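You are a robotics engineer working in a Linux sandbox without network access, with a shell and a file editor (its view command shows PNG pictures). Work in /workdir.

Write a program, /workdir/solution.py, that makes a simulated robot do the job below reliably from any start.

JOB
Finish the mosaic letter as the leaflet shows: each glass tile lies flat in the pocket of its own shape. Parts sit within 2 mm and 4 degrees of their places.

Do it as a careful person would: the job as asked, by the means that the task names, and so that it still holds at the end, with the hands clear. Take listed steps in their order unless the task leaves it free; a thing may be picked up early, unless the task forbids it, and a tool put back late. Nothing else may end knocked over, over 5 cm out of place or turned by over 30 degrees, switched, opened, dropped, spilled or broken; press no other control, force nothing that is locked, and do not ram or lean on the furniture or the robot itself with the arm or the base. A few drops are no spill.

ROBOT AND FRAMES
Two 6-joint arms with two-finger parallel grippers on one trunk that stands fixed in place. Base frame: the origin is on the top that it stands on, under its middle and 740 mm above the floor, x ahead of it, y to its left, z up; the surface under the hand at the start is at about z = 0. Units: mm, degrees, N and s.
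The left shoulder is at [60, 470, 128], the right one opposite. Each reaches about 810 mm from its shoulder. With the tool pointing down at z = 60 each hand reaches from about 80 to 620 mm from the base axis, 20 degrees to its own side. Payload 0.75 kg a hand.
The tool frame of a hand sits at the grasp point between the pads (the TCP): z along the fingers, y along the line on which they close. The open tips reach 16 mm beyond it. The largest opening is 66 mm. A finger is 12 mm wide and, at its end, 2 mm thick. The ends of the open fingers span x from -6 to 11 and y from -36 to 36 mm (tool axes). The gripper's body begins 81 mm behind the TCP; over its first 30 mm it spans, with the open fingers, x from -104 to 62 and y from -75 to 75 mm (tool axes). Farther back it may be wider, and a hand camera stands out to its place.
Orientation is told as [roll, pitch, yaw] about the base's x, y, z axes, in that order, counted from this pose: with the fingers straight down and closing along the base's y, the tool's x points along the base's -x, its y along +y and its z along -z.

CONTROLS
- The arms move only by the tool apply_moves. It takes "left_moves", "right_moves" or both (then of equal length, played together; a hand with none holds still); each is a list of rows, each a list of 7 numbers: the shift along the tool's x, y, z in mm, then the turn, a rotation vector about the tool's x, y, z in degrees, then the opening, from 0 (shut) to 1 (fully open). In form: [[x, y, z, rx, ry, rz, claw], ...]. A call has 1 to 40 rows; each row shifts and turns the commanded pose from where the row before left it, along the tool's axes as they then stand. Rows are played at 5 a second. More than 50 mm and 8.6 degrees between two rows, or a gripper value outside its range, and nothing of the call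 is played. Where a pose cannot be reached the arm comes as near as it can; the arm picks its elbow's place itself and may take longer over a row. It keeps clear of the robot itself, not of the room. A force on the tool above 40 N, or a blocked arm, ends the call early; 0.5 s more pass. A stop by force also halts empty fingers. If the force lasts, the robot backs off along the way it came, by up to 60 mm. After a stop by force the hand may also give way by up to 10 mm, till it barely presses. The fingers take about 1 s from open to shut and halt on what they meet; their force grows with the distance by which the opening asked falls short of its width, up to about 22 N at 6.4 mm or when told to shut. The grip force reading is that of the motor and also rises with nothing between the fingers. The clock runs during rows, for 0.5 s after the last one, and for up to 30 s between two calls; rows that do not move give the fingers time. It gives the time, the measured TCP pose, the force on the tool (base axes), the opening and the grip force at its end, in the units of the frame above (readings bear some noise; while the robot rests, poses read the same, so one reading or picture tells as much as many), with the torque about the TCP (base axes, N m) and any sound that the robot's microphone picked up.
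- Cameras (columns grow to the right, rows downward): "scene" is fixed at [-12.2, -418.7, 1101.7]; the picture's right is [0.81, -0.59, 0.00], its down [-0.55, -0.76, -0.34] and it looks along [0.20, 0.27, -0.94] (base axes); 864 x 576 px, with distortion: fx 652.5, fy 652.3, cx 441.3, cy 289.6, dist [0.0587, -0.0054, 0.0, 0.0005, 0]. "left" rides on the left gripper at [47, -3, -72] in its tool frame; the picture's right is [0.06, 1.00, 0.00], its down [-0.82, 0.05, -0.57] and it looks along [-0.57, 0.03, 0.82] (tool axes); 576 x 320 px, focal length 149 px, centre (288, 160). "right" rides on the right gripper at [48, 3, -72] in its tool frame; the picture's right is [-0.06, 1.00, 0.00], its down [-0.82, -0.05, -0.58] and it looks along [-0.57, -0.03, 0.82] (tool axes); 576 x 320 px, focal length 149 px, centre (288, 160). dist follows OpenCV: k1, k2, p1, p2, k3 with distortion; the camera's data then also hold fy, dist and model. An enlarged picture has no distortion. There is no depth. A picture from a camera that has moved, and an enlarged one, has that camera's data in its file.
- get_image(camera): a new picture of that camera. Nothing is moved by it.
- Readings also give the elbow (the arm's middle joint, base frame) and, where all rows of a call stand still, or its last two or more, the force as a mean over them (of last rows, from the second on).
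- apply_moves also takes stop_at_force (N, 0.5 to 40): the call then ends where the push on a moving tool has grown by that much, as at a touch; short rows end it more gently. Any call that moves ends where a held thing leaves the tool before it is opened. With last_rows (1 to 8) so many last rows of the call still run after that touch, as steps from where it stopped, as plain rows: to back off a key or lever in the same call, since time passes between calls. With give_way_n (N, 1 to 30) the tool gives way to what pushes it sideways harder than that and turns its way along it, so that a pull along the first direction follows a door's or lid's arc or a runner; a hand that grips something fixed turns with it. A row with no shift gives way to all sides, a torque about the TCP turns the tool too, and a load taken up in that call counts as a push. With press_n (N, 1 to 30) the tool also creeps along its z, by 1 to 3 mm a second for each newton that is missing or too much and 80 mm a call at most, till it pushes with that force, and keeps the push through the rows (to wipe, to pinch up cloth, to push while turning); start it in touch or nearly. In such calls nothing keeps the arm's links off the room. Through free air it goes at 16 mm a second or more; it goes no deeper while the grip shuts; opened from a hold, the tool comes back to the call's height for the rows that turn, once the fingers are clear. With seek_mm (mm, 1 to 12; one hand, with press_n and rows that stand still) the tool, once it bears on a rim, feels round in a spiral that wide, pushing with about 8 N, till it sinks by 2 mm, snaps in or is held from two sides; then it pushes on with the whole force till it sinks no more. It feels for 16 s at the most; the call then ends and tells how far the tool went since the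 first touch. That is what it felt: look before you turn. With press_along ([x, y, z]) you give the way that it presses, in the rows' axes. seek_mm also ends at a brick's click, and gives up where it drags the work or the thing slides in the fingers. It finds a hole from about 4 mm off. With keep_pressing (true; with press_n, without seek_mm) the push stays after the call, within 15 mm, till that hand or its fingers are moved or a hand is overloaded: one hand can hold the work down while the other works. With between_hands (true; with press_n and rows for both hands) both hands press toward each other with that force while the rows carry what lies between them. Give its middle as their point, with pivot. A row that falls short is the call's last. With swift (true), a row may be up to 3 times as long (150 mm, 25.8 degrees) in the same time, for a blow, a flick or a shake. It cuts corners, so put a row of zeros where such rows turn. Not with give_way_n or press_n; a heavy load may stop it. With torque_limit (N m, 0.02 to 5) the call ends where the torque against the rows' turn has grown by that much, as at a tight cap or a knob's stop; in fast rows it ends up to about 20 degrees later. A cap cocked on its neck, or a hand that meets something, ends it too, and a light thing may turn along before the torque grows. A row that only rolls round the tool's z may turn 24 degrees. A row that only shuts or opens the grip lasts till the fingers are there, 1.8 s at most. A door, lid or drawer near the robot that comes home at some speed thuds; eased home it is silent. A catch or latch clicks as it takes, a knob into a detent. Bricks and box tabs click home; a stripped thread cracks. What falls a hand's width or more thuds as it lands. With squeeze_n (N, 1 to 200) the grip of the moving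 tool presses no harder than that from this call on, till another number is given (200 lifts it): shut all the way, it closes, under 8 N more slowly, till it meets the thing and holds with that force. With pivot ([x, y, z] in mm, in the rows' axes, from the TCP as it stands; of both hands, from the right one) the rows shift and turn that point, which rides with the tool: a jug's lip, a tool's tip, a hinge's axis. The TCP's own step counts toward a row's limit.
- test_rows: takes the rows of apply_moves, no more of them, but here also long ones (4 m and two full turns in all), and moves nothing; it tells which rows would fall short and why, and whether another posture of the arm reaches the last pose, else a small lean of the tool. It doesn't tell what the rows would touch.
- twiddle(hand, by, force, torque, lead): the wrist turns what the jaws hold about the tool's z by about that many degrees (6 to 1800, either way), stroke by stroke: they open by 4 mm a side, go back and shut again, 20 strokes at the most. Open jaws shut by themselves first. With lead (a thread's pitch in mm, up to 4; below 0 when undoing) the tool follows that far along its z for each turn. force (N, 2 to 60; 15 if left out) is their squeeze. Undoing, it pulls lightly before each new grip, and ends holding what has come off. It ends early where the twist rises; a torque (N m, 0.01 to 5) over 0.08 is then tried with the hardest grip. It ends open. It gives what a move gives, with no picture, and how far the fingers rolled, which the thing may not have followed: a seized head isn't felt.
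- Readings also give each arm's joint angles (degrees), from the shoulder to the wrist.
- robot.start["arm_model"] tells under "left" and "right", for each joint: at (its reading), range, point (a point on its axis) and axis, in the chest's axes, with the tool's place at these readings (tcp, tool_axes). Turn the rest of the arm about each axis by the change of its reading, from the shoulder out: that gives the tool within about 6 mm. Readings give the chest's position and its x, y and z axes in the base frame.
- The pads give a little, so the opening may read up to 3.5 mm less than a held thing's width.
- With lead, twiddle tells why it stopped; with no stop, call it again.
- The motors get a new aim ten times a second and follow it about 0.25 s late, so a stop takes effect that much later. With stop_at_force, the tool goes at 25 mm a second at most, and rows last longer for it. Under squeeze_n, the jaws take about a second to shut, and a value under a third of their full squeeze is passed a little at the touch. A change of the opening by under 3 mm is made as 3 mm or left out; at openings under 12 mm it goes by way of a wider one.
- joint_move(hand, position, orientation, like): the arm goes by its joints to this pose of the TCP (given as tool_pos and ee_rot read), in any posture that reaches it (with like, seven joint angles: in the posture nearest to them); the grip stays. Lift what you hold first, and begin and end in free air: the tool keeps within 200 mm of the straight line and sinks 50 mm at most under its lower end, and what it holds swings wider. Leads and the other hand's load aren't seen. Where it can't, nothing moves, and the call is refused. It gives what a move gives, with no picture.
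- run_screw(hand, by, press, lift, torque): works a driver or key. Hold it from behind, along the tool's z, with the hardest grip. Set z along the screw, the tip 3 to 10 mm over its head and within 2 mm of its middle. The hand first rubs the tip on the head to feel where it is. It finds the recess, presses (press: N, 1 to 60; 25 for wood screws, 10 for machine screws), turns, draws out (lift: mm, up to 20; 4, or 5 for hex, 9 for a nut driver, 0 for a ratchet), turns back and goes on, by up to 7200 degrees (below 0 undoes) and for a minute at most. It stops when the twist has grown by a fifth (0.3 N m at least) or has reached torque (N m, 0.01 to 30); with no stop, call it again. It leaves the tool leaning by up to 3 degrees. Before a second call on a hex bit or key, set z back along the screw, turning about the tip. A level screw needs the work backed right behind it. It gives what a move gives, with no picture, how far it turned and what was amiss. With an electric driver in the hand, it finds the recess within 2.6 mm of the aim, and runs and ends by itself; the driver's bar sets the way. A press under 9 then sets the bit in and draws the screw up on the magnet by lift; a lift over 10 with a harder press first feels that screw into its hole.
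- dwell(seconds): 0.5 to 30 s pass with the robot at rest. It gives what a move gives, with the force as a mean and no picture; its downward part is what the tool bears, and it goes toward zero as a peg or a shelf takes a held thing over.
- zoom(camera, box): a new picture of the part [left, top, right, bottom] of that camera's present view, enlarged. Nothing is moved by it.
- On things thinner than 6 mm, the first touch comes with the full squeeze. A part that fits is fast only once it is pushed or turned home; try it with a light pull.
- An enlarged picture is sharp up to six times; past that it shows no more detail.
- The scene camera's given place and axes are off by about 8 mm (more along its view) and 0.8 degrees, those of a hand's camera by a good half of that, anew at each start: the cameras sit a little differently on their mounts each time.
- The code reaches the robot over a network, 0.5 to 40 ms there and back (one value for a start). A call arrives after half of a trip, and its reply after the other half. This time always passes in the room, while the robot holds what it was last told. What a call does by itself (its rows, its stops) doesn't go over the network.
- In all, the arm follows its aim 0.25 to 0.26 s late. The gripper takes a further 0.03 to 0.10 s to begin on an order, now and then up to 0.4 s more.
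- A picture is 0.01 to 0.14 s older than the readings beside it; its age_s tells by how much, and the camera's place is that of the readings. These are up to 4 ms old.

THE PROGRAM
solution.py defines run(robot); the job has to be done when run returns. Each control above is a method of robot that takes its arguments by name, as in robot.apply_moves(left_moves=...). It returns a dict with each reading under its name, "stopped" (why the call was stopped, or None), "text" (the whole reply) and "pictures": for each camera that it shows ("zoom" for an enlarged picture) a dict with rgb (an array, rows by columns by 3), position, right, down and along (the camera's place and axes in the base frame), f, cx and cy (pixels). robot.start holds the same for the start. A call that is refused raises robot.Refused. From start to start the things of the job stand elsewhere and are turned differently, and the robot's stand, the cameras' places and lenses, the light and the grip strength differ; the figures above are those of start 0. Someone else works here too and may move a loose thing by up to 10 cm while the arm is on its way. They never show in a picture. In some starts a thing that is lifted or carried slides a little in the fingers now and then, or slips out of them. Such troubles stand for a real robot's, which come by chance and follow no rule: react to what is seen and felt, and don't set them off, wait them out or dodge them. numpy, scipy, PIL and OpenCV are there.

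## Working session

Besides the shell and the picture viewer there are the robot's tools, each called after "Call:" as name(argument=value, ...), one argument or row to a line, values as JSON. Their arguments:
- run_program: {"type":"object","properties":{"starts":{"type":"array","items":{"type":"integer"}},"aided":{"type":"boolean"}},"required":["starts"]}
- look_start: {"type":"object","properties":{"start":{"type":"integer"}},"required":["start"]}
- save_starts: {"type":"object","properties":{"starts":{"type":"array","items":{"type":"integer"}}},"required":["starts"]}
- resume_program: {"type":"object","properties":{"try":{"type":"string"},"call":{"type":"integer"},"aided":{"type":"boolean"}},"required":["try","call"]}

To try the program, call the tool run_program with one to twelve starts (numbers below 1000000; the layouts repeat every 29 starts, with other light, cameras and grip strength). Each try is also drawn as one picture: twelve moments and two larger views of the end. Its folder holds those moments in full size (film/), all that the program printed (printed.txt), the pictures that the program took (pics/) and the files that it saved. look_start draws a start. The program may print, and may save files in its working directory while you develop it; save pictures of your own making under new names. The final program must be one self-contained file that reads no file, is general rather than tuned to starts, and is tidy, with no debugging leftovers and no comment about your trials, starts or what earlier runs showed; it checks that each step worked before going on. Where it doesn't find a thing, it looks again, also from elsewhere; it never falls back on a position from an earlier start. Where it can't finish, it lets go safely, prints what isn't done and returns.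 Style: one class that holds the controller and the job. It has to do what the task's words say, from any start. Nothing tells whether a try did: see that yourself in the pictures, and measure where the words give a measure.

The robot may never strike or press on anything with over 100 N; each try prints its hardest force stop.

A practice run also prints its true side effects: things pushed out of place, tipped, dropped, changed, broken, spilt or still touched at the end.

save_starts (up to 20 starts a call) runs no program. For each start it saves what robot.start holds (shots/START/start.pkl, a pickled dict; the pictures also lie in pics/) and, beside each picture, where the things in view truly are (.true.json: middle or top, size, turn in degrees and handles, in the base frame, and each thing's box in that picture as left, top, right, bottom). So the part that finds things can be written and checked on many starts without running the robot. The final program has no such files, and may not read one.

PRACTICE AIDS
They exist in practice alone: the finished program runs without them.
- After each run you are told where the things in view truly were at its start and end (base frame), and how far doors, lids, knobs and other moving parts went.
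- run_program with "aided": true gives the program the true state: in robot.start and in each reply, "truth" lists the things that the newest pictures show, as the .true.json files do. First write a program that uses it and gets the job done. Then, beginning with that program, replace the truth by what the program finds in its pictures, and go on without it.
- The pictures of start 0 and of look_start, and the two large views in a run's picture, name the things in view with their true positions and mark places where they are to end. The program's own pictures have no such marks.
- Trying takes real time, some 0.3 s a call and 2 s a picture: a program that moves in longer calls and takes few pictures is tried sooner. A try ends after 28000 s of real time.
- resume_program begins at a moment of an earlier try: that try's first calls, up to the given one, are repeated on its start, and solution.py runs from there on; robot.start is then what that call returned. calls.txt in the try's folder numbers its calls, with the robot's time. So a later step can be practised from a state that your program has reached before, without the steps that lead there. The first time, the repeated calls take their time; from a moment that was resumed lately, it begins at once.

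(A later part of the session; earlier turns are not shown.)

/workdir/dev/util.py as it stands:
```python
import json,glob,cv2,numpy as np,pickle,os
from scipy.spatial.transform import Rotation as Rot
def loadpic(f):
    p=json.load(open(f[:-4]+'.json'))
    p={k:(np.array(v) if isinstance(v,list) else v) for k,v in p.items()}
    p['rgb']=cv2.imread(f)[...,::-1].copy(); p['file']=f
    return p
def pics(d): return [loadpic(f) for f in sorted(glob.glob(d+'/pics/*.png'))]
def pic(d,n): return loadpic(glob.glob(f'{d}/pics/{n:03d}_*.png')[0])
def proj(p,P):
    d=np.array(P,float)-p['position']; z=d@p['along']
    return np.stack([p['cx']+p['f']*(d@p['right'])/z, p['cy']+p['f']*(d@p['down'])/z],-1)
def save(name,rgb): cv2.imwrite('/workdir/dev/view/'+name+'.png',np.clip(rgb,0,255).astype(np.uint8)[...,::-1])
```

```bash
cd /workdir && cat src/c_move.py
```

```text
    # -------------------------------------------------------------- kinematics

    def make_arm(self, name):
        start = self.robot.start
        model = start["arm_model"][name]
        chest = rigid(start["chest position"], axes=np.array(start["chest axes"]).T)
        used = [i for i, axis in enumerate(model["axis"]) if any(axis)]
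        lens = self.make_view(start["pictures"][name])
        arm = SimpleNamespace(
            name=name, used=used, zero=np.radians(model["at"])[used], limits=np.radians(model["range"])[used],
            points=moved(chest, np.array(model["point"])[used]),
            axes=unit(np.array(model["axis"])[used] @ chest[:3, :3].T),
            tool=chest @ rigid(model["tcp"], axes=np.array(model["tool_axes"]).T),
            lens=lens, base=np.eye(4), errors=np.zeros(6), tip=rigid(FINGERTIPS),
            sightings=[], lead=FRICTION_LEAD.copy(), aim=None, gap=FULL_OPENING, load=None, parked=False)
        arm.mount = inverse(self.read_tool(arm) @ arm.tip) @ lens.pose
        return arm

    def read_tool(self, arm):
        turn = Rotation.from_euler("xyz", self.reading[arm.name + "_ee_rot"], degrees=True).as_matrix()
        return rigid(self.reading[arm.name + "_tool_pos"], axes=turn @ TOOL_DOWN)

    def opening(self, arm):
        return self.reading[arm.name + "_opening"]

    @staticmethod
    def chain(arm, joints, base=None, tip=None):
        """The pose of the arm's end at these joint angles, and its Jacobian."""
        pose, axes, points = np.eye(4) if base is None else base, [], []
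        for axis, point, angle in zip(arm.axes, arm.points, joints - arm.zero):
            axes.append(pose[:3, :3] @ axis)
            points.append(moved(pose, point))
            link = rigid(rotvec=axis * angle)
            link[:3, 3] = point - link[:3, :3] @ point
            pose = pose @ link
        pose = pose @ arm.tool if tip is None else pose @ arm.tool @ tip
        return pose, np.vstack([np.cross(axes, pose[:3, 3] - points).T, np.transpose(axes)])

    def forward(self, arm, joints):
        """The calibrated grip pose at these joint readings, and its Jacobian."""
        return self.chain(arm, joints + arm.errors, arm.base, arm.tip)

    def joints(self, arm):
        """The joint readings, made finer by the reading of the tool's pose."""
        joints = np.radians(self.reading[arm.name + "_joint angles"])[arm.used]
        pose, jacobian = self.chain(arm, joints)
        weights = np.r_[[10.0] * 3, [10 / DEG] * 3]
        system = np.vstack([jacobian * weights[:, None], np.eye(6) * 10 / DEG])
        misses = np.r_[offset(self.read_tool(arm), pose) * weights, np.zeros(6)]
        return joints + np.linalg.lstsq(system, misses, rcond=None)[0]

    def grip_pose(self, arm):
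        return self.forward(arm, self.joints(arm))[0]

    def shoulder(self, arm):
        return moved(arm.base, arm.points[1])

    def solve(self, arm, goal, near=None):
        """Joint readings that put the grip at goal, elbow up and short of every limit; else None."""
        if near is None:
            wrist = moved(goal @ inverse(arm.tip) @ inverse(arm.tool), arm.points[4]) - self.shoulder(arm)
            links = np.linalg.norm(np.diff(arm.points[[1, 2, 4]], axis=0), axis=1)
            if not 0.2 < np.linalg.norm(wrist) / links.sum() < 0.985:
                return None
            bearing = np.arctan2(wrist[1], wrist[0])
            roll = wrapped(yaw_of(goal) + np.pi - bearing)
            near = np.array([bearing * arm.axes[0, 2], 0.2, 1.5, 0.0, 1.4, roll * -arm.axes[0, 2]])
        joints = near.copy()
        for _ in range(25):
            pose, jacobian = self.forward(arm, joints)
            step = np.linalg.lstsq(jacobian, offset(goal, pose), rcond=None)[0]
            joints += step * min(1.0, 0.4 / max(np.abs(step).max(), 1e-9))
            if np.abs(step).max() < 1e-4:
                free = (joints > arm.limits[:, 0] + 3 * DEG) & (joints < arm.limits[:, 1] - 3 * DEG)
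                return joints if free.all() and joints[2] > 24 * DEG else None
        return None

    # --------------------------------------------------------------- obstacles

    def low_distance(self, points, tiles=True, without=None):
        """How far points lie from the blank, its jig and the tiles."""
        local = moved(inverse(self.blank), points)
        radius = np.hypot(np.minimum(local[..., 0] - BEND_X, 0), local[..., 1])
        aside = np.maximum(np.maximum(BEND_INNER - radius, radius - BEND_OUTER), local[..., 0] - TIPS_X)
        gaps = [corner_distance(aside, local[..., 2] - RIM_HEIGHT)]
        gaps += [prism_distance(local, rectangle(*block), JIG_HEIGHT) for block in JIG_BLOCKS]
        if tiles:
            poses = {**self.loose, **{k: self.blank @ self.seats[k] for k in self.laid}}
            gaps += [prism_distance(moved(inverse(pose), points), self.shapes[k], TILE_HEIGHT)
                     for k, pose in poses.items() if k != without]
        return np.min(gaps, axis=0)

    def leaflet_distance(self, points):
        local = moved(inverse(self.leaflet), points)
        section = np.array([(0, 0), (LEAFLET_DEPTH, 0), (LEAFLET_DEPTH, LEAFLET_TOP[1]), LEAFLET_TOP], float)
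        return prism_distance(np.stack([local[..., 0], local[..., 2], np.abs(local[..., 1])], axis=-1),
                              section, LEAFLET_WIDTH / 2)

    def robot_distance(self, points):
        """How far points lie from the mast and the arms' feet."""
        gaps = [np.linalg.norm(points - ball[:3], axis=-1) - ball[3] for ball in MAST]
        gaps += [corner_distance(np.linalg.norm(points[..., :2] - self.shoulder(arm)[:2], axis=-1) - radius,
                                 points[..., 2] - height) for arm in self.arms for radius, height in ARM_FOOT]
        return np.min(gaps, axis=0)

    def clearance(self, grips, gap, without=None, load=None):
        """The least room, over these grip poses, round the gripper and its load with the fingers gap apart.

        Gives the room to the low things, to the leaflet less what its place may be off by, and to the robot.
        """
        balls = [GRIPPER_BODY]
        for side in (1, -1):
            corners = finger_corners(gap, side, (0, 7, 15, 28, 45)).reshape(-1, 2, 2, 3)
            balls.append(np.pad(np.vstack([corners.reshape(-1, 3), *corners.mean(axis=1)]), ((0, 0), (0, 1))))
        if load:
            edge = outline(self.shapes[load.tile], 0.0, 8.0, 0.0)[:, 0]
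            balls.append(np.pad(moved(load.pose, edge), ((0, 0), (0, 1))))
        balls = np.vstack(balls)
        points = np.array([moved(grip, balls[:, :3]) for grip in grips])
        gaps = self.low_distance(points, without=without), self.leaflet_distance(points) - 7, self.robot_distance(points)
        return (np.array(gaps) - balls[:, 3]).min(axis=(1, 2))

    # ------------------------------------------------------------------ motion

    def rows(self, arm, aims):
        """The rows that lead from the present aim through these joint aims."""
        rows, last = [], self.chain(arm, arm.aim)[0]
        for aim in aims:
            pose = self.chain(arm, aim)[0]
            step = untwist(inverse(last) @ pose)
            parts = int(max(np.linalg.norm(step[:3]) / 49, np.linalg.norm(step[3:]) / (8.5 * DEG))) + 1
            rows += [row(twist(step * i / parts), twist(step * (i + 1) / parts), arm.gap / FULL_OPENING)
                     for i in range(parts)]
            last = pose
        return rows

    def play(self, arm, aims):
        """Move through joint aims; after a stop the robot's own aim is no longer known."""
        rows = self.rows(arm, aims)
        arm.aim, arm.parked = aims[-1], False
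        for first in range(0, len(rows), 40):
            self.reading = self.robot.apply_moves(**{arm.name + "_moves": rows[first:first + 40]})
            if self.reading["stopped"]:
                arm.aim = None
                raise Trouble(f"the {arm.name} arm stopped: {self.reading['stopped']}")

    def jump(self, arm, joints):
        """Go to joint angles by the robot's own move, which also makes its aim known."""
        tool = self.chain(arm, joints)[0]
        like = np.zeros(7)
        like[arm.used] = np.degrees(joints)
        turn = Rotation.from_matrix(tool[:3, :3] @ TOOL_DOWN).as_euler("xyz", degrees=True)
        self.reading = self.robot.joint_move(hand=arm.name, position=tool[:3, 3].tolist(),
                                             orientation=turn.tolist(), like=like.tolist())
        arm.aim = joints

    def set_gap(self, arm, gap):
        arm.gap = float(np.clip(gap, 0, FULL_OPENING))
        self.play(arm, [arm.aim])

    def follow(self, arm, path):
        """Follow a path of joint angles, each aim leading its joint by what friction holds back."""
        before = self.joints(arm)
        lead, ways, aims = arm.aim - before, np.zeros(6, int), []
        for last, joints in itertools.pairwise([before, *path]):
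            moving = np.abs(joints - last) > 0.002 * DEG
            ways[moving] = np.sign(joints - last)[moving]
            lead = np.where(moving, np.where(ways > 0, *arm.lead[::-1]), lead)
            aims.append(joints + lead)
        self.play(arm, aims)

    def waypoints(self, arm, corners, pace):
        """Evenly timed joint angles along straight pieces in joint space, easing in and out."""
        lengths = []
        for a, b in itertools.pairwise(corners):
            speed = self.forward(arm, (a + b) / 2)[1] @ (b - a)
            lengths.append(max(np.linalg.norm(speed[:3]) / pace, np.linalg.norm(speed[3:]) / (7.5 * DEG), 0.01))
        marks = np.r_[0, np.cumsum(lengths)]
        speeds = np.convolve(np.ones(int(marks[-1]) + 1), (0.4, 0.35, 0.25))
        spots = np.cumsum(speeds) / speeds.sum() * marks[-1]
        return np.array([np.interp(spots, marks, column) for column in np.transpose(corners)]).T

    def route(self, arm, end):
        """The lowest clear path to these joint angles, drawn in toward the shoulder if need be; else None."""
        start = self.joints(arm)
        ends = [self.forward(arm, joints)[0] for joints in (start, end)]
        without = arm.load.tile if arm.load else None
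        gap = max(arm.gap, self.opening(arm))
        needed = np.minimum((8, 15, 25), self.clearance(ends, gap, without, arm.load) - 2)
        for radius, height in itertools.product((np.inf, 400, 280), (0, 38, 60, 80, 120, 180)):
            vias = []
            for pose, joints in zip(ends, (start, end)):
                above = raised(pose, max(0.0, height - pose[2, 3]))
                outward = (pose[:3, 3] - self.shoulder(arm)) * (1, 1, 0)
                drawn_in = rigid(-unit(outward) * max(0.0, np.linalg.norm(outward) - radius)) @ above
                vias.append([self.solve(arm, via, joints) for via in (above, drawn_in)])
            corners = [start, *vias[0], *vias[1][::-1], end]
            if any(joints is None for joints in corners):
                continue
            path = self.waypoints(arm, corners, 40)
            fine = np.vstack([path, (path[1:] + path[:-1]) / 2])
            grips = [self.forward(arm, joints)[0] for joints in fine]
            if (self.clearance(grips, gap, without, arm.load) >= needed).all():
                return path
        return None

    def travel(self, arm, goal):
        """Bring the grip to goal through free air, with the other arm out of the way."""
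        self.park(self.other(arm))
        end = self.solve(arm, goal)
        path = None if end is None else self.route(arm, end)
        if path is None:
            raise Trouble(f"no clear way for the {arm.name} arm")
        self.follow(arm, path)

    def other(self, arm):
        return self.arms[arm is self.arms[0]]

    def park_pose(self, arm, yaw):
        return hand_pose(PARK[0], PARK[1] * np.sign(arm.points[1, 1]), PARK[2], yaw)

    def park(self, arm):
        if not arm.parked:
            end = self.solve(arm, self.park_pose(arm, 0.0))
            end[5] = np.clip(self.joints(arm)[5], -100 * DEG, 100 * DEG)
            path = self.route(arm, end)
            if path is None:
                raise Trouble(f"no clear way to park the {arm.name} arm")
            self.follow(arm, path)
            arm.parked = True

    def shift(self, arm, goal):
        """A short, slow move of the grip."""
        start = self.joints(arm)
        end = self.solve(arm, goal, start)
        if end is None:
            raise Trouble(f"out of the {arm.name} arm's reach")
        self.follow(arm, self.waypoints(arm, [start, end], 16))

    def steer(self, arm, goal, tolerance, tries=6):
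        """Nudge the grip to goal within tolerance (sideways, up, tilt, yaw); tells whether it got there.

        Each joint sticks and jumps a little, so only those are moved that are likely to do good.
        An error in height counts as lying along the shoulder's swing, which the way down will take.
        """
        sideways, up, tilt, yaw = tolerance
        for attempt in itertools.count():
            joints = self.joints(arm)
            pose, jacobian = self.forward(arm, joints)
            weights = np.eye(6)
            weights[:2, 2] = -jacobian[:2, 1] / jacobian[2, 1]
            weights /= np.array([sideways, sideways, up, tilt, tilt, yaw])[:, None]
            error, effects = weights @ offset(goal, pose), weights @ jacobian
            arrived = max(np.hypot(*error[:2]), np.abs(error[2:]).max()) < 1
            if arrived or attempt == tries:
                return arrived
            options = []
            for chosen in map(np.array, itertools.product((False, True), repeat=6)):
                change = np.zeros(6)
                change[chosen] = np.linalg.lstsq(effects[:, chosen], error, rcond=None)[0]
                scatter = np.square(effects[:, chosen] * JOINT_SCATTER[chosen]).sum()
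                options.append((np.square(error - effects @ change).sum() + scatter, change))
            change = min(options[1:], key=lambda option: option[0])[1]
            self.nudge(arm, joints, change)

    def nudge(self, arm, joints, change):
        """Turn some joints a little while the others rest, and learn how far aims must lead."""
        ways = (change > 0).astype(int)
        lead = np.where(change == 0, arm.lead.mean(axis=0), arm.lead[ways, range(6)])
        self.play(arm, [joints + lead + change * share for share in (0.5, 1.0)])
        after = self.joints(arm)
        for j in np.flatnonzero(change):
            short = joints[j] + change[j] - after[j]
            arm.lead[ways[j], j] += 0.8 * np.clip(short, -0.4 * DEG, 0.4 * DEG)

    # ------------------------------------------------------------- calibration

    def calibrate_mount(self, arm):
        """Find where the hand camera truly sits by the outline of the fingers, half and fully open."""
        sights = []
        for gap in (FULL_OPENING / 2, FULL_OPENING):
            self.set_gap(arm, gap)
            view = self.look(arm, moved(self.grip_pose(arm), [(0, -55, -15), (0, 55, -15), (0, 0, 5)]))
            view.pose, edges = arm.mount, finger_edges(self.opening(arm))
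            sights.append((view, self.hidden(view, [], 0), lambda _, edges=edges: edges))
        shifts = np.array(list(itertools.product(np.arange(-11, 11.1, 0.8), repeat=3)))
        scores = 0
        for view, _, edges in sights:
            image, edge = np.log(view.image.mean(axis=2) + 15), edges(None)
            inner, outer = (sample(image, pixels(view, edge[:, 0] + by * edge[:, 2] + shifts[:, None]))
                            for by in (-1.0, 1.0))
            scores = scores + np.clip(np.nan_to_num(outer - inner), -0.6, 0.6).mean(axis=1)
        found = self.fit(sights, rigid(shifts[scores.argmax()]), "finger", (4, 4, 4, 0.005, 0.005, 0.005),
                         (1.5, 1.0, 0.6, 0.4), np.eye(4))
        if found.support > 0.6:
            arm.mount = inverse(found.pose) @ arm.mount
        return found.support > 0.6

    def fit_arm(self, arm):
        """Fit the arm's foot, joint offsets and fingertips to where its camera has seen the blank."""
        foot = rigid(arm.points[1] * (1, 1, 0))
        spread = np.r_[40, 40, 3, np.radians([0.4, 0.4, 3]), np.radians([0.1, 1.5, 1.5, 3, 2, 2]),
                       1.5, 1.5, 1.5, np.radians([0.6, 0.6, 0.6])]

        def misses(scaled):
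            values = scaled * spread
            arm.base, arm.errors = foot @ twist(values[:6]) @ inverse(foot), values[6:12]
            arm.tip = rigid(FINGERTIPS) @ twist(values[12:])
            return np.concatenate([scaled] + [offset(self.blank @ grip, self.forward(arm, joints)[0])
                                              / np.repeat((0.5, 0.15 * DEG), 3) for joints, grip in arm.sightings])

        return misses(least_squares(misses, np.zeros(18), loss="soft_l1", f_scale=3.0, max_nfev=30).x)[18:]

    def sight_blank(self, arm):
        """Look at the blank from where the hand is, and add what is seen to the arm's calibration."""
        first = not arm.sightings
        view = self.look(arm, self.blank_corners(90 if first else 20))
        guesses = [self.blank]
        if first:
            area = self.blank[:2, 3] - 110, self.blank[:2, 3] + 110
            guesses = [flat_pose(x, y, 0, yaw) for _, x, y, yaw, _ in
                       self.match_outlines(view, area, [self.rough_rim()], RIM_HEIGHT, RIM_HEIGHT, 3)]
        for guess in guesses * 2:
            spread, pivot = ((4, 4, 7, 0.05, 0.05, 0.03), None) if first else ((4, 4, 4, 0.03, 0.03, 0.03), view.pose)
            pose = self.scan(view, guess, self.rim_edges(), "pocket", spread, 1.8, pivot)
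            found = self.fit_blank(view, pose, (20, 20, 20, 0.1, 0.1, 0.1), (2.0, 1.5, 1.0, 0.7, 0.5))
            if found.support > 0.6 and found.matches > 200:
                arm.sightings.append((self.joints(arm), inverse(found.pose) @ self.grip_pose(arm)))
                self.fit_arm(arm)
                return True
        return False

    def calibrate(self, arm):
        """Calibrate an arm by looking at the blank from several sides."""
        for short, aside, height, turn in CALIBRATION_VIEWS:
            toward = self.blank[:2, 3] - self.shoulder(arm)[:2]
            radius = min(np.linalg.norm(toward) - short, 620 - 0.9 * height)
            bearing = np.arctan2(toward[1], toward[0]) + aside / radius
            x, y = self.shoulder(arm)[:2] + radius * np.array([np.cos(bearing), np.sin(bearing)])
            goal = hand_pose(x, y, height, bearing + turn * DEG)
            if self.solve(arm, goal) is not None and self.clearance([goal], arm.gap).min() > 25:
                self.travel(arm, goal)
                self.sight_blank(arm)
            if len(arm.sightings) >= 5:
                break
        self.anchor()
        return len(arm.sightings) >= 3

    def anchor(self):
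        """Move the map so that the calibrated arms stand where the robot's model has them."""
        arms = [arm for arm in self.arms if arm.sightings]
        if not arms:
            return
        seen, told = np.array([self.shoulder(arm) for arm in arms]), np.array([arm.points[1] for arm in arms])
        yaw = wrapped(np.arctan2(*(told[0] - told[-1])[1::-1]) - np.arctan2(*(seen[0] - seen[-1])[1::-1]))
        change = flat_pose(*told.mean(axis=0)[:2], 0, yaw) @ rigid((*-seen.mean(axis=0)[:2], 0))
        self.blank, self.leaflet, self.scene.pose = (change @ p for p in (self.blank, self.leaflet, self.scene.pose))
        for arm in arms:
            arm.base = change @ arm.base
```

```bash
cd /workdir && cat src/d_plan.py src/e_job.py dev/dbg.py dev/s3.py dev/show.py
```

```text
    # ---------------------------------------------------------------- planning

    def grasps(self, k):
        """Ways to hold a tile by two opposite sides; pose is the grip's in the tile's frame."""
        shape, normals = self.shapes[k], side_normals(self.shapes[k])
        grasps = []
        for sides in map(list, itertools.permutations(range(len(shape)), 2)):
            skew = np.arccos(np.clip(-normals[sides[0]] @ normals[sides[1]], -1, 1))
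            across = unit(normals[sides[0]] - normals[sides[1]])
            along = np.array([across[1], -across[0]])
            spans = np.sort([shape[sides] @ along, np.roll(shape, -1, axis=0)[sides] @ along], axis=0)
            low, high = spans[0].max(), spans[1].min()
            if skew > 20 * DEG or high - low < 6:
                continue
            margin = min(6.0, (high - low) / 2)
            spot = np.clip(0, low + margin, high - margin) * along
            faces = (normals[sides] * (shape[sides] - spot)).sum(axis=1) / (normals[sides] @ across)
            width = faces[0] - faces[1]
            for lean in np.radians([0, -12, 12, -24, 24, -36, 36, -48, 48]) if width < 57 else ():
                pose = hand_pose(*(spot + faces.mean() * across), GRIP_HEIGHT + 3 * abs(np.sin(lean)),
                                 np.arctan2(along[1], along[0])) @ rigid(rotvec=(0, lean, 0))
                cost = (lean / (14 * DEG)) ** 2 + (skew / (9 * DEG)) ** 2 + 0.05 * np.linalg.norm(spot)
                grasps.append(SimpleNamespace(pose=pose, width=width, cost=cost))
        return sorted(grasps, key=lambda grasp: grasp.cost)

    def strain(self, arm, grip, hover):
        """A cost for holding the grip at this pose and above it; infinite out of reach."""
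        joints = self.solve(arm, grip)
        if joints is None or self.solve(arm, raised(grip, hover), joints) is None:
            return np.inf
        return max(0.0, 50 - joints[2] / DEG) / 15 + max(0.0, abs(joints[5]) / DEG - 160) / 4

    def table_cost(self, arm, k, pose, grasp):
        """A cost for taking a tile from this pose, or leaving it there; infinite if that cannot be done."""
        grip = pose @ grasp.pose
        cost = grasp.cost + self.strain(arm, grip, HOVER)
        if cost == np.inf:
            return cost
        room = self.clearance([grip, raised(grip, HOVER)], grasp.width + 7, without=k)
        return cost + (np.maximum((9, 12, 25) - room, 0) / (3, 4, 10)).sum() if room.min() > 0.5 else np.inf

    def laying_costs(self, k):
        """The arms and grasps that can lay a tile, as (cost, arm, grasp)."""
        seat = self.blank @ self.seats[k]
        onward = unit((self.seats[min(k + 1, len(POCKETS) - 1)] - self.seats[max(k - 1, 0)])[:3, 3])
        options = []
        for arm, grasp in itertools.product(self.arms, self.grasps(k)):
            grip = seat @ grasp.pose
            cost = grasp.cost + self.strain(arm, grip, HOVER) + 0.7 * (1 - grasp.pose[:3, 0] @ onward)
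            if cost < 9 and self.clearance([raised(grip, 2)], grasp.width + 5, without=k).min() > 0.8:
                options.append((cost, arm, grasp))
        return sorted(options, key=lambda option: option[0])

    def allowed(self, arm, grip):
        """Whether the robot, which keeps clear of itself, would let the arm come down to this pose."""
        joints = self.solve(arm, grip)
        believed = self.chain(arm, joints, tip=arm.tip)[0]
        if self.clearance([believed], FULL_OPENING)[2] > 30 and joints[2] < 140 * DEG:
            return True
        self.park(self.other(arm))
        path = self.route(arm, self.solve(arm, raised(grip, HOVER), joints))
        if path is None:
            return False
        aims = [arm.aim, *path[::-1 - len(path) // 35][::-1], joints + arm.lead[0], joints + arm.lead[1]]
        rows = [row(self.chain(arm, a)[0], self.chain(arm, b)[0], 1.0) for a, b in itertools.pairwise(aims)]
        return "every row is in reach" in self.robot.test_rows(**{arm.name + "_moves": rows})["text"]

    def free_spots(self, k):
        """Flat poses on the table with room for a tile and for fingers round it, the better ones first."""
        (x0, y0), (x1, y1) = WORK_AREA
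        spots = at_height(list(itertools.product(np.arange(40, x1 - 100, 15), np.arange(y0 + 150, y1 - 150, 15))), 3)
        room = np.min([self.low_distance(spots, without=k), self.leaflet_distance(spots) - 30,
                       self.robot_distance(spots) - 35], axis=0)
        room -= np.linalg.norm(self.shapes[k], axis=1).max()
        detour = sum(np.linalg.norm(spots - pose[:3, 3], axis=1) for pose in (self.loose[k], self.blank @ self.seats[k]))
        costs = detour / 250 + np.maximum(22 - room, 0) / 6
        return [(costs[i], spots[i, :2]) for i in np.argsort(costs) if room[i] > 4]

    def relay(self, k, arm, grasp, laying):
        """The best pose to set a tile down in, so that it can be taken for laying; else None."""
        options = []
        for spot_cost, spot in self.free_spots(k):
            reach = {other.name: np.linalg.norm(spot - self.shoulder(other)[:2]) for other in self.arms}
            takers = [option for option in laying if reach[option[1].name] < 585 and option[0] < laying[0][0] + 2][:2]
            if reach[arm.name] > 640 or not takers:
                continue
            for yaw in np.arange(12) * 30 * DEG:
                pose = flat_pose(*spot, 0, yaw_of(self.loose[k]) + yaw)
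                cost = spot_cost + abs(wrapped(yaw)) / 5 + self.table_cost(arm, k, pose, grasp)
                for laying_cost, taker, hold in takers if cost < np.inf else ():
                    total = cost + laying_cost + self.table_cost(taker, k, pose, hold)
                    options += [(total, pose)] if total < np.inf else []
            if len(options) > 250:
                break
        for _, pose in sorted(options, key=lambda option: option[0])[:12]:
            if self.allowed(arm, pose @ grasp.pose):
                return pose
        return None

    def plan(self, k, relayed):
        """How to go on with a tile: an arm, its grasp and where to set the tile down (None: in its pocket)."""
        laying = self.laying_costs(k)
        options = [(cost + self.table_cost(arm, k, self.loose[k], grasp), arm, grasp, True)
                   for cost, arm, grasp in laying]
        options += [(self.table_cost(arm, k, self.loose[k], grasp) + (12 if relayed else 4), arm, grasp, False)
                    for arm in self.arms for grasp in self.grasps(k) if laying]
        for cost, arm, grasp, direct in sorted(options, key=lambda option: option[0]):
            if cost < np.inf and self.allowed(arm, self.loose[k] @ grasp.pose):
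                spot = None if direct else self.relay(k, arm, grasp, laying)
                if direct or spot is not None:
                    return arm, grasp, spot
        return None

    # ------------------------------------------------------- picking and laying

    def locate(self, arm, k):
        """Look closely at a tile where the map has it, and correct the map; tells whether it is there."""
        expected = self.loose[k]
        view = self.look(arm, self.tile_corners(k, expected, 22))
        edges = self.tile_edges(k, view, expected)
        for spread in ((4, 4, 1, 0.005, 0.005, 0.05), (9, 9, 2, 0.01, 0.01, 0.2)):
            pose = self.scan(view, expected, edges, COLOURS[k], spread, 1.5)
            pose = flat_pose(*pose[:3, 3], yaw_of(pose))
            found = self.fit_tile(view, k, pose, (5, 5, 3, 0.002, 0.002, 0.1), (2.0, 1.2, 0.8, 0.5))
            if found.support > 0.7 and found.seen > 0.5 and self.colour_match(view, k, found.pose) > 0.2:
                self.loose[k] = found.pose
                return True
        return False

    def check_load(self, arm, view, spread):
        """Measure anew how the tile sits in the fingers; spread is in the grip's axes."""
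        load, grip = arm.load, self.grip_pose(arm)
        found = self.fit_tile(view, load.tile, grip @ load.pose, spread, (2.5, 1.5, 0.8, 0.5), about=inverse(load.pose))
        if found.support > 0.6:
            load.pose = inverse(grip) @ found.pose
        return found.support > 0.6

    def pick(self, arm, k, grasp):
        """From above a tile: go down, grip it, see how it is held, and lift it."""
        grip = self.loose[k] @ grasp.pose
        self.steer(arm, raised(grip, HOVER - 8), (1.5, 6.0, 1.0 * DEG, 2.0 * DEG), 3)
        self.shift(arm, grip)
        if not self.steer(arm, grip, (1.0, 1.0, 0.6 * DEG, 1.5 * DEG)) \
                and np.linalg.norm(offset(grip, self.grip_pose(arm))[:3]) > 2.5:
            raise Trouble(f"the fingers do not get down beside tile {k + 1}")
        self.set_gap(arm, 0)
        if not -5 < self.opening(arm) - grasp.width < 2.5:
            raise Trouble(f"the fingers missed tile {k + 1}")
        arm.load = SimpleNamespace(tile=k, grasp=grasp, opening=self.opening(arm),
                                   pose=inverse(self.grip_pose(arm)) @ self.loose[k])
        view = self.look(arm, self.tile_corners(k, self.loose[k], 8))
        if not self.check_load(arm, view, (2, 2, 0.3, 0.003, 0.003, 0.08)):
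            raise Trouble(f"tile {k + 1} does not sit in the fingers as it should")
        self.shift(arm, raised(self.grip_pose(arm), HOVER))
        del self.loose[k]

    def release(self, arm):
        """Open the fingers a little and draw them up."""
        self.set_gap(arm, arm.load.grasp.width + 6)
        arm.load = None
        self.shift(arm, raised(self.grip_pose(arm), HOVER))

    def lower(self, arm, goal, beyond):
        """Swing the shoulder alone down to the height of goal and beyond; gives the height left over."""
        joints = self.joints(arm)
        pose, jacobian = self.forward(arm, joints)
        swing = np.eye(6)[1] * (goal[2, 3] - beyond - pose[2, 3]) / jacobian[2, 1]
        lead = arm.lead.mean(axis=0)
        lead[1] = arm.lead[int(swing[1] > 0), 1]
        self.play(arm, [joints + lead + swing * share for share in (0.25, 0.5, 0.75, 1.0)])
        return self.grip_pose(arm)[2, 3] - goal[2, 3]

    def set_down(self, arm, spot):
        """Leave the held tile on the table."""
        k = arm.load.tile
        goal = spot @ inverse(arm.load.pose)
        self.travel(arm, raised(goal, HOVER))
        self.shift(arm, raised(goal, 4))
        self.steer(arm, raised(goal, 4), (2.5, 2.5, 1.0 * DEG, 3 * DEG), 3)
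        self.lower(arm, goal, 2.0)
        lying = self.grip_pose(arm) @ arm.load.pose
        self.loose[k] = flat_pose(*lying[:2, 3], 0, yaw_of(lying))
        self.release(arm)

    def aim_at_pocket(self, arm):
        """The seat of the held tile as the hand camera now sees it."""
        k, load = arm.load.tile, arm.load
        seat = self.blank @ self.seats[k]
        view = self.look(arm, self.tile_corners(k, seat, 50))
        if not self.check_load(arm, view, (1.0, 0.3, 1.0, 0.003, 0.01, 0.02)):
            raise Trouble(f"tile {k + 1} has moved in the fingers")
        view.covers.append(self.tile_corners(k, self.grip_pose(arm) @ load.pose))
        found = self.fit_blank(view, self.blank, (3, 3, 3, 0.01, 0.01, 0.02), (3.0, 2.0, 1.2, 0.8, 0.5), self.seats[k])
        if found.support < 0.5 or found.matches < 60:
            raise Trouble(f"pocket {k + 1} is not seen")
        return found.pose @ self.seats[k]

    def lay(self, arm):
        """Steer the held tile into its pocket and let go."""
        k, load = arm.load.tile, arm.load
        self.travel(arm, raised(self.blank @ self.seats[k], TILE_HEIGHT + 8) @ inverse(load.pose))
        for _ in range(5):
            seat = self.aim_at_pocket(arm)
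            goal = seat @ inverse(load.pose)
            if self.grip_pose(arm)[2, 3] - goal[2, 3] > TILE_HEIGHT:
                self.steer(arm, raised(goal, TILE_HEIGHT + 5), (1.5, 4.0, 1.0 * DEG, 2.0 * DEG), 3)
            brink = self.solve(arm, raised(goal, POCKET_DEPTH - 0.5), self.joints(arm))
            above = self.forward(arm, brink + np.eye(6)[1] * 4.0 / self.forward(arm, brink)[1][2, 1])[0]
            self.shift(arm, above)
            self.steer(arm, above, (0.3, 2.0, 1.0 * DEG, 0.5 * DEG), 10)
            if self.lower(arm, goal, 2.5) < POCKET_DEPTH - 1.8:
                self.release(arm)
                self.laid.add(k)
                return
            self.shift(arm, raised(self.grip_pose(arm), 6))
        raise Trouble(f"tile {k + 1} does not go into its pocket")

    def handle(self, k, relayed):
        """Take a tile one stage further."""
        arm, grasp, spot = self.plan(k, relayed)
        arm.gap = min(grasp.width + 16, FULL_OPENING)
        self.travel(arm, raised(self.loose[k] @ grasp.pose, HOVER))
        if not self.locate(arm, k):
            raise Trouble(f"tile {k + 1} is not where it was")
        self.pick(arm, k, grasp)
        if spot is None:
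            self.lay(arm)
        else:
            self.set_down(arm, spot)


import pickle, time, traceback
def mm(v,n=1): return '['+' '.join('%.*f'%(n,x) for x in v)+']'
def six(v): return mm(np.r_[v[:3],np.degrees(v[3:6])])
class Dev(Mosaic):
    def __init__(self,robot):
        super().__init__(robot); self.log=[]; self.n=0; self.t0=time.time(); self.f=open('log.txt','w')
    def say(self,*a): print('%4.0f'%self.reading['time'],*a,file=self.f,flush=True)
    def dump(self): pickle.dump(self.log,open('log.pkl','wb'))
    def look(self,arm,points=None):
        v=super().look(arm,points); v.n=self.n; self.n+=1
        self.log.append(dict(ev='look',n=v.n,cam=arm.name if arm else 'scene',pose=v.pose,covers=list(v.covers),blank=self.blank,loose=dict(self.loose),laid=set(self.laid),
            grip=self.grip_pose(arm) if arm else None,opening=self.opening(arm) if arm else None,load=(arm.load.tile,arm.load.pose) if arm and arm.load else None))
        return v
    def fit(self,sights,pose,kind,*a,**k):
        r=super().fit(sights,pose,kind,*a,**k); v=sights[0][0]
        self.log.append(dict(ev='fit',n=getattr(v,'n',-1),kind=kind,start=pose,pose=r.pose,m=r.matches,v=r.in_view,edges=sights[0][2](r.pose) if r.support>.5 or not self.quiet else None))
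        if not self.quiet: self.say('   fit #%d'%getattr(v,'n',-1),kind,'%d/%d'%(r.matches,r.in_view),'z %.1f'%r.pose[2,3],'d',six(untwist(inverse(pose)@r.pose)))
        return r
    quiet=False
    def spot_tiles(self,*a,**k):
        self.quiet=True; r=super().spot_tiles(*a,**k); self.quiet=False
        self.say('  spot #%d'%a[0].n,*['%d:%.2f(%.0f,%.0f)'%(k,s,*p[:2,3]) for s,k,p in r if s>.55]); return r
    def play(self,arm,aims):
        q0=self.joints(arm)
        try: super().play(arm,aims)
        finally: self.log.append(dict(ev='play',arm=arm.name,q0=q0,aims=np.array(aims),q=self.joints(arm),lead=arm.lead.copy(),gap=arm.gap,force=self.reading[arm.name+'_ft_force'],t=self.reading['time'],text=self.reading['text'][:200]))
    nn=0
    def nudge(self,arm,joints,change):
        super().nudge(arm,joints,change); self.nn+=1
        self.log.append(dict(ev='nudge',arm=arm.name,q0=joints,change=change,q=self.joints(arm)))
    def steer(self,arm,goal,*a,**k):
        e0=offset(goal,self.grip_pose(arm)); self.nn=0; r=super().steer(arm,goal,*a,**k)
        self.say('   steer',six(e0),'->',self.nn,r,six(offset(goal,self.grip_pose(arm))) if self.nn else ''); return r
    def lower(self,arm,goal,*a):
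        r=super().lower(arm,goal,*a); self.say('   LOWER',six(offset(self.grip_pose(arm),goal)),'F',self.reading[arm.name+'_ft_force']); return r
    def check_load(self,arm,*a):
        r=super().check_load(arm,*a)
        self.say('   load',r,six(untwist(arm.load.pose@arm.load.grasp.pose)),'open %.1f/%.1f'%(self.opening(arm),arm.load.grasp.width)); return r
    def plan(self,k,*a):
        t=time.time(); r=super().plan(k,*a)
        self.say('PLAN',k,COLOURS[k],mm(self.loose[k][:2,3],0),*([] if r is None else [r[0].name,'lean %.0f'%(tilt_of(r[1].pose)/DEG),'cost %.1f'%r[1].cost,'' if r[2] is None else '-> '+mm(r[2][:2,3],0)]),'(%.0fs; real %.0f)'%(time.time()-t,time.time()-self.t0)); return r
def run(robot):
    m=Dev(robot)
    try:
        for arm in m.arms:
            m.jump(arm,m.solve(arm,m.park_pose(arm,0))); arm.parked=True
        m.find_blank(); m.find_leaflet()
        for arm in m.arms:
            m.say('CAL',m.calibrate_mount(arm),m.calibrate(arm))
        for arm in m.arms: m.park(arm)
        m.survey()
        for k in range(12):
            if k not in m.loose: continue
            try:
                for it in range(3):
                    m.handle(k,it>0)
                    if k in m.laid: break
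            except Trouble as e:
                m.say('TROUBLE',e); print(e)
                if 'not where' not in str(e): break
    except Exception: traceback.print_exc()
    m.dump(); print(m.laid)
import sys; sys.path.insert(0,'/workdir/dev')
from util import *; from core import *; from sheet import sheet
def load(run):
    d=sorted(glob.glob(f'/workdir/runs/{run}'))[-1]; L=pickle.load(open(d+'/log.pkl','rb')); F=sorted(glob.glob(d+'/pics/*zoom.png')); return L,F
def view_of(L,F,n):
    e=[l for l in L if l['ev']=='look' and l['n']==n][0]; p=loadpic(F[n]); v=Mosaic.make_view(p); v.pose=e['pose']; v.covers=list(e['covers']); v.n=n; return v,e
def draw(L,F,n,W=760,marks=True):
    v,e=view_of(L,F,n); z=W/v.image.shape[1]; im=cv2.resize(v.image[...,::-1].astype(np.uint8),None,fx=z,fy=z,interpolation=cv2.INTER_CUBIC)
    fits=[l for l in L if l['ev']=='fit' and l['n']==n and l['edges'] is not None]
    for l in fits if marks else []:
        for p in pixels(v,moved(l['pose'],l['edges'][:,0]))*z-.5:
            if np.abs(p).max()<5000: cv2.circle(im,(int(p[0]*4),int(p[1]*4)),4,(255,0,255) if l['kind']!='pocket' else (255,255,0),-1,cv2.LINE_AA,2)
    cv2.putText(im,'#%d %s '%(n,e['cam'])+' '.join('%d/%d'%(l['m'],l['v']) for l in fits[:4]),(4,16),0,.5,(0,255,255),1)
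    return im
if __name__=='__main__':
    cols=int(sys.argv[1]); W=1520//cols; ims=[]
    for a in sys.argv[2:]:
        if '_' in a: L,F=load(a)
        else: ims.append(draw(L,F,int(a.rstrip('r')),W,not a.endswith('r')))
    sheet(ims,'/workdir/dev/view/s.png',cols,W)
```

```bash
cd /workdir && ls runs | tail -20 && cat runs/015_start1/log.txt | cut -c1-190 | tail -60; cat dev/util.py dev/t2.py
```

```text
010_start12
010_start19
010_start27
011_start1
011_start10
011_start12
011_start3
012_start1
012_start10
012_start12
012_start3
013_start12
013_start3
014_start3
015_start1
015_start10
015_start12
015_start3
016_start12
017_start12
 175 PLAN 4 orange [319 -271] right lean 0 cost 0.3  (0s; real 259)
 182    fit #34 orange 105/114 z -2.1 d [0.1 0.4 -2.4 -0.0 0.0 -0.9]
 183    steer [-3.2 -2.1 -14.8 -0.4 0.6 0.0] -> 1 True [-1.8 -1.5 -5.4 -0.4 0.5 -0.3]
 186    steer [-2.1 -0.3 -1.3 -0.1 0.4 -0.2] -> 2 True [0.1 0.7 -0.7 0.4 0.0 0.0]
 188    fit #35 orange 86/93 z -1.7 d [0.9 0.9 0.4 -0.0 0.0 -0.4]
 188    load True [-0.6 0.1 0.5 -0.2 0.3 0.3] open 41.2/42.2
 192    fit #36 orange 92/93 z 42.8 d [0.0 -0.1 -0.2 0.7 -0.6 0.1]
 192    load True [-0.5 0.0 0.8 -0.2 -0.7 0.2] open 41.2/42.2
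 192    fit #36 pocket 64/64 z 0.0 d [-0.3 1.1 0.0 -0.0 0.0 0.2]
 195    steer [3.0 1.7 2.2 0.1 0.3 -0.0] -> 3 True [-0.2 -1.0 -0.3 -0.2 -0.1 0.0]
 200    steer [1.6 -0.7 -0.1 -0.2 -0.1 -0.4] -> 5 True [0.1 0.1 0.3 -0.1 0.4 -0.1]
 202    LOWER [1.1 -0.4 -0.6 -0.2 -0.4 -0.0] F [0.9, 3.8, 5.1]
 204 PLAN 5 green [228 214] left lean 0 cost 0.7  (0s; real 299)
 212    fit #37 green 107/113 z -1.5 d [-0.4 0.3 -1.0 -0.0 0.0 0.4]
 214    steer [-2.1 -1.7 -10.2 -0.2 0.0 -1.2] -> 2 True [-0.9 0.6 -1.1 0.4 0.3 0.0]
 218    steer [1.5 -1.7 0.9 -0.3 -0.2 0.1] -> 3 True [-0.3 -0.1 0.2 0.1 0.1 -0.2]
 219    fit #38 green 87/89 z -1.3 d [0.0 1.6 0.2 -0.0 0.0 0.7]
 219    load True [-1.3 0.4 -0.4 -0.1 0.1 -0.9] open 38.0/38.7
 223    fit #39 green 60/87 z 42.2 d [0.0 0.1 0.1 -0.0 0.0 -0.1]
 223    load True [-1.4 0.4 -0.5 -0.1 0.1 -0.8] open 38.3/38.7
 223    fit #39 pocket 96/102 z 0.1 d [-0.1 -1.8 0.1 -0.0 0.0 0.4]
 225    steer [0.3 -6.8 2.9 -0.9 0.1 0.7] -> 2 True [0.3 -0.1 -0.2 0.1 0.1 -0.1]
 231    steer [1.7 -1.3 1.8 -0.4 -0.3 -0.0] -> 5 True [0.0 -0.2 0.2 -0.3 0.2 -0.0]
 232    LOWER [-0.5 2.7 -1.2 1.2 -0.1 -0.1] F [-0.2, 7.6, 8.9]
 235 PLAN 6 red [315 -431] right lean 0 cost 0.5  (0s; real 344)
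 245    fit #40 red 89/116 z -2.9 d [0.2 1.6 -4.4 0.0 0.0 0.7]
 247    steer [-7.2 -2.3 -14.0 0.1 0.9 0.2] -> 2 True [-1.2 -0.8 -0.5 0.0 0.1 -0.1]
 248    steer [-0.5 -0.3 0.1 -0.1 0.5 0.1] -> 0 True 
 250    fit #41 red 69/93 z -2.6 d [0.2 0.1 0.3 0.0 0.0 -0.3]
 250    load True [-0.1 0.1 -0.9 -0.2 -0.5 0.3] open 39.1/40.1
 255    fit #42 red 68/91 z 47.4 d [0.0 -0.3 0.3 -0.0 -0.0 0.1]
 255    load True [0.2 0.1 -1.2 -0.2 -0.4 0.2] open 39.1/40.1
 255    fit #42 pocket 132/133 z 0.3 d [-0.5 1.9 0.3 -0.1 0.1 0.0]
 256    steer [0.2 4.0 -2.0 0.4 0.1 -0.4] -> 1 True [-0.0 -0.9 0.7 0.0 0.0 -0.1]
 266    steer [-2.4 1.0 0.5 0.0 -0.2 0.3] -> 10 False [-1.1 0.4 -0.1 0.3 0.2 0.4]
 267    LOWER [1.2 -1.2 2.7 -0.4 -0.3 -0.3] F [-2.2, -3.4, 6.0]
 268    fit #43 red 66/91 z 35.2 d [0.1 -0.1 0.1 0.1 0.0 -0.1]
 268    load True [0.3 0.0 -1.3 -0.2 -0.5 0.3] open 39.1/40.1
 268    fit #43 pocket 113/114 z 0.4 d [-0.0 1.2 0.4 -0.1 0.1 0.2]
 270    steer [-1.8 1.4 -0.1 0.1 0.1 0.3] -> 1 True [0.1 0.4 0.5 -0.2 -0.5 0.3]
 272    LOWER [0.1 -0.1 1.2 0.2 0.6 -0.2] F [1.4, 5.0, 4.4]
 274 PLAN 7 white [-5 -99] right lean 0 cost 0.0  (1s; real 398)
 280    fit #44 white 120/134 z -0.1 d [0.7 -1.8 2.0 0.0 0.0 -0.6]
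 281    steer [-5.9 4.0 -10.5 0.1 -0.0 0.8] -> 1 True [-1.2 -1.2 -1.8 -0.9 -0.2 -0.0]
 286    steer [0.2 3.8 1.5 0.4 0.2 -0.4] -> 4 True [-0.3 1.0 0.8 0.2 0.2 -0.3]
 287    fit #45 white 91/105 z 0.1 d [-1.3 -0.0 0.2 0.1 0.1 0.4]
 287    load True [-0.4 0.3 -1.0 0.2 -0.1 -0.2] open 36.2/37.3
 293    fit #46 white 97/104 z 46.5 d [0.1 -0.0 0.1 0.2 0.1 -0.0]
 293    load True [-0.3 0.2 -1.0 0.2 -0.3 -0.2] open 36.2/37.3
 293    fit #46 pocket 168/200 z -0.5 d [0.7 1.9 -0.5 0.0 -0.1 0.1]
 294    steer [1.0 3.1 -2.1 0.2 -0.4 0.4] -> 1 True [0.4 0.8 2.0 0.3 -0.4 0.4]
 305    steer [0.3 2.1 1.8 0.6 -0.3 -0.1] -> 10 False [0.4 0.1 -0.1 -0.1 -0.3 -0.2]
 306    LOWER [-0.8 -0.7 0.1 -0.3 0.5 0.2] F [-2.6, -5.7, 4.8]
 308 PLAN 8 blue [316 176] left lean 0 cost 1.2  (0s; real 444)
 315    fit #47 blue 107/115 z -3.1 d [-1.1 0.1 -4.2 0.0 0.0 -0.1]
 317    steer [-2.5 -1.7 -11.0 -0.3 -0.0 0.1] -> 2 True [0.7 0.4 0.6 0.0 -0.0 -0.2]
 318    steer [-0.4 -0.3 0.3 0.1 0.0 -0.2] -> 0 True 
 319    fit #48 blue 59/121 z -3.0 d [-1.3 0.2 0.1 -0.0 0.0 -0.1]
 319    load False [0.4 0.4 -0.6 -0.1 -0.1 -0.2] open 37.7/38.2
 319 TROUBLE tile 9 does not sit in the fingers as it should
import json,glob,cv2,numpy as np,pickle,os
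from scipy.spatial.transform import Rotation as Rot
def loadpic(f):
    p=json.load(open(f[:-4]+'.json'))
    p={k:(np.array(v) if isinstance(v,list) else v) for k,v in p.items()}
    p['rgb']=cv2.imread(f)[...,::-1].copy(); p['file']=f
    return p
def pics(d): return [loadpic(f) for f in sorted(glob.glob(d+'/pics/*.png'))]
def pic(d,n): return loadpic(glob.glob(f'{d}/pics/{n:03d}_*.png')[0])
def proj(p,P):
    d=np.array(P,float)-p['position']; z=d@p['along']
    return np.stack([p['cx']+p['f']*(d@p['right'])/z, p['cy']+p['f']*(d@p['down'])/z],-1)
def save(name,rgb): cv2.imwrite('/workdir/dev/view/'+name+'.png',np.clip(rgb,0,255).astype(np.uint8)[...,::-1])
from show import *
class Fake: start=pickle.load(open('../shots/1/start.pkl','rb'))
m=Mosaic(Fake()); L,F=load('013_start12')
for n,k in((23,0),(25,0),(27,0),(30,1)):
    v,e=view_of(L,F,n); m.look=lambda *a:v; m.loose=dict(e['loose']); ft=Mosaic.fit_tile
    def fit_tile(*a,**kw):
        r=ft(m,*a,**kw); print(n,r.matches,r.in_view,r.pose[:3,3].round(2),round(yaw_of(r.pose)/DEG,1)); return r
    m.fit_tile=fit_tile; m.locate(None,k)
```

```bash
cd /workdir && python3 dev/show.py 2 015_start1 47 48 47r 48r
```

```text
(no output)
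```

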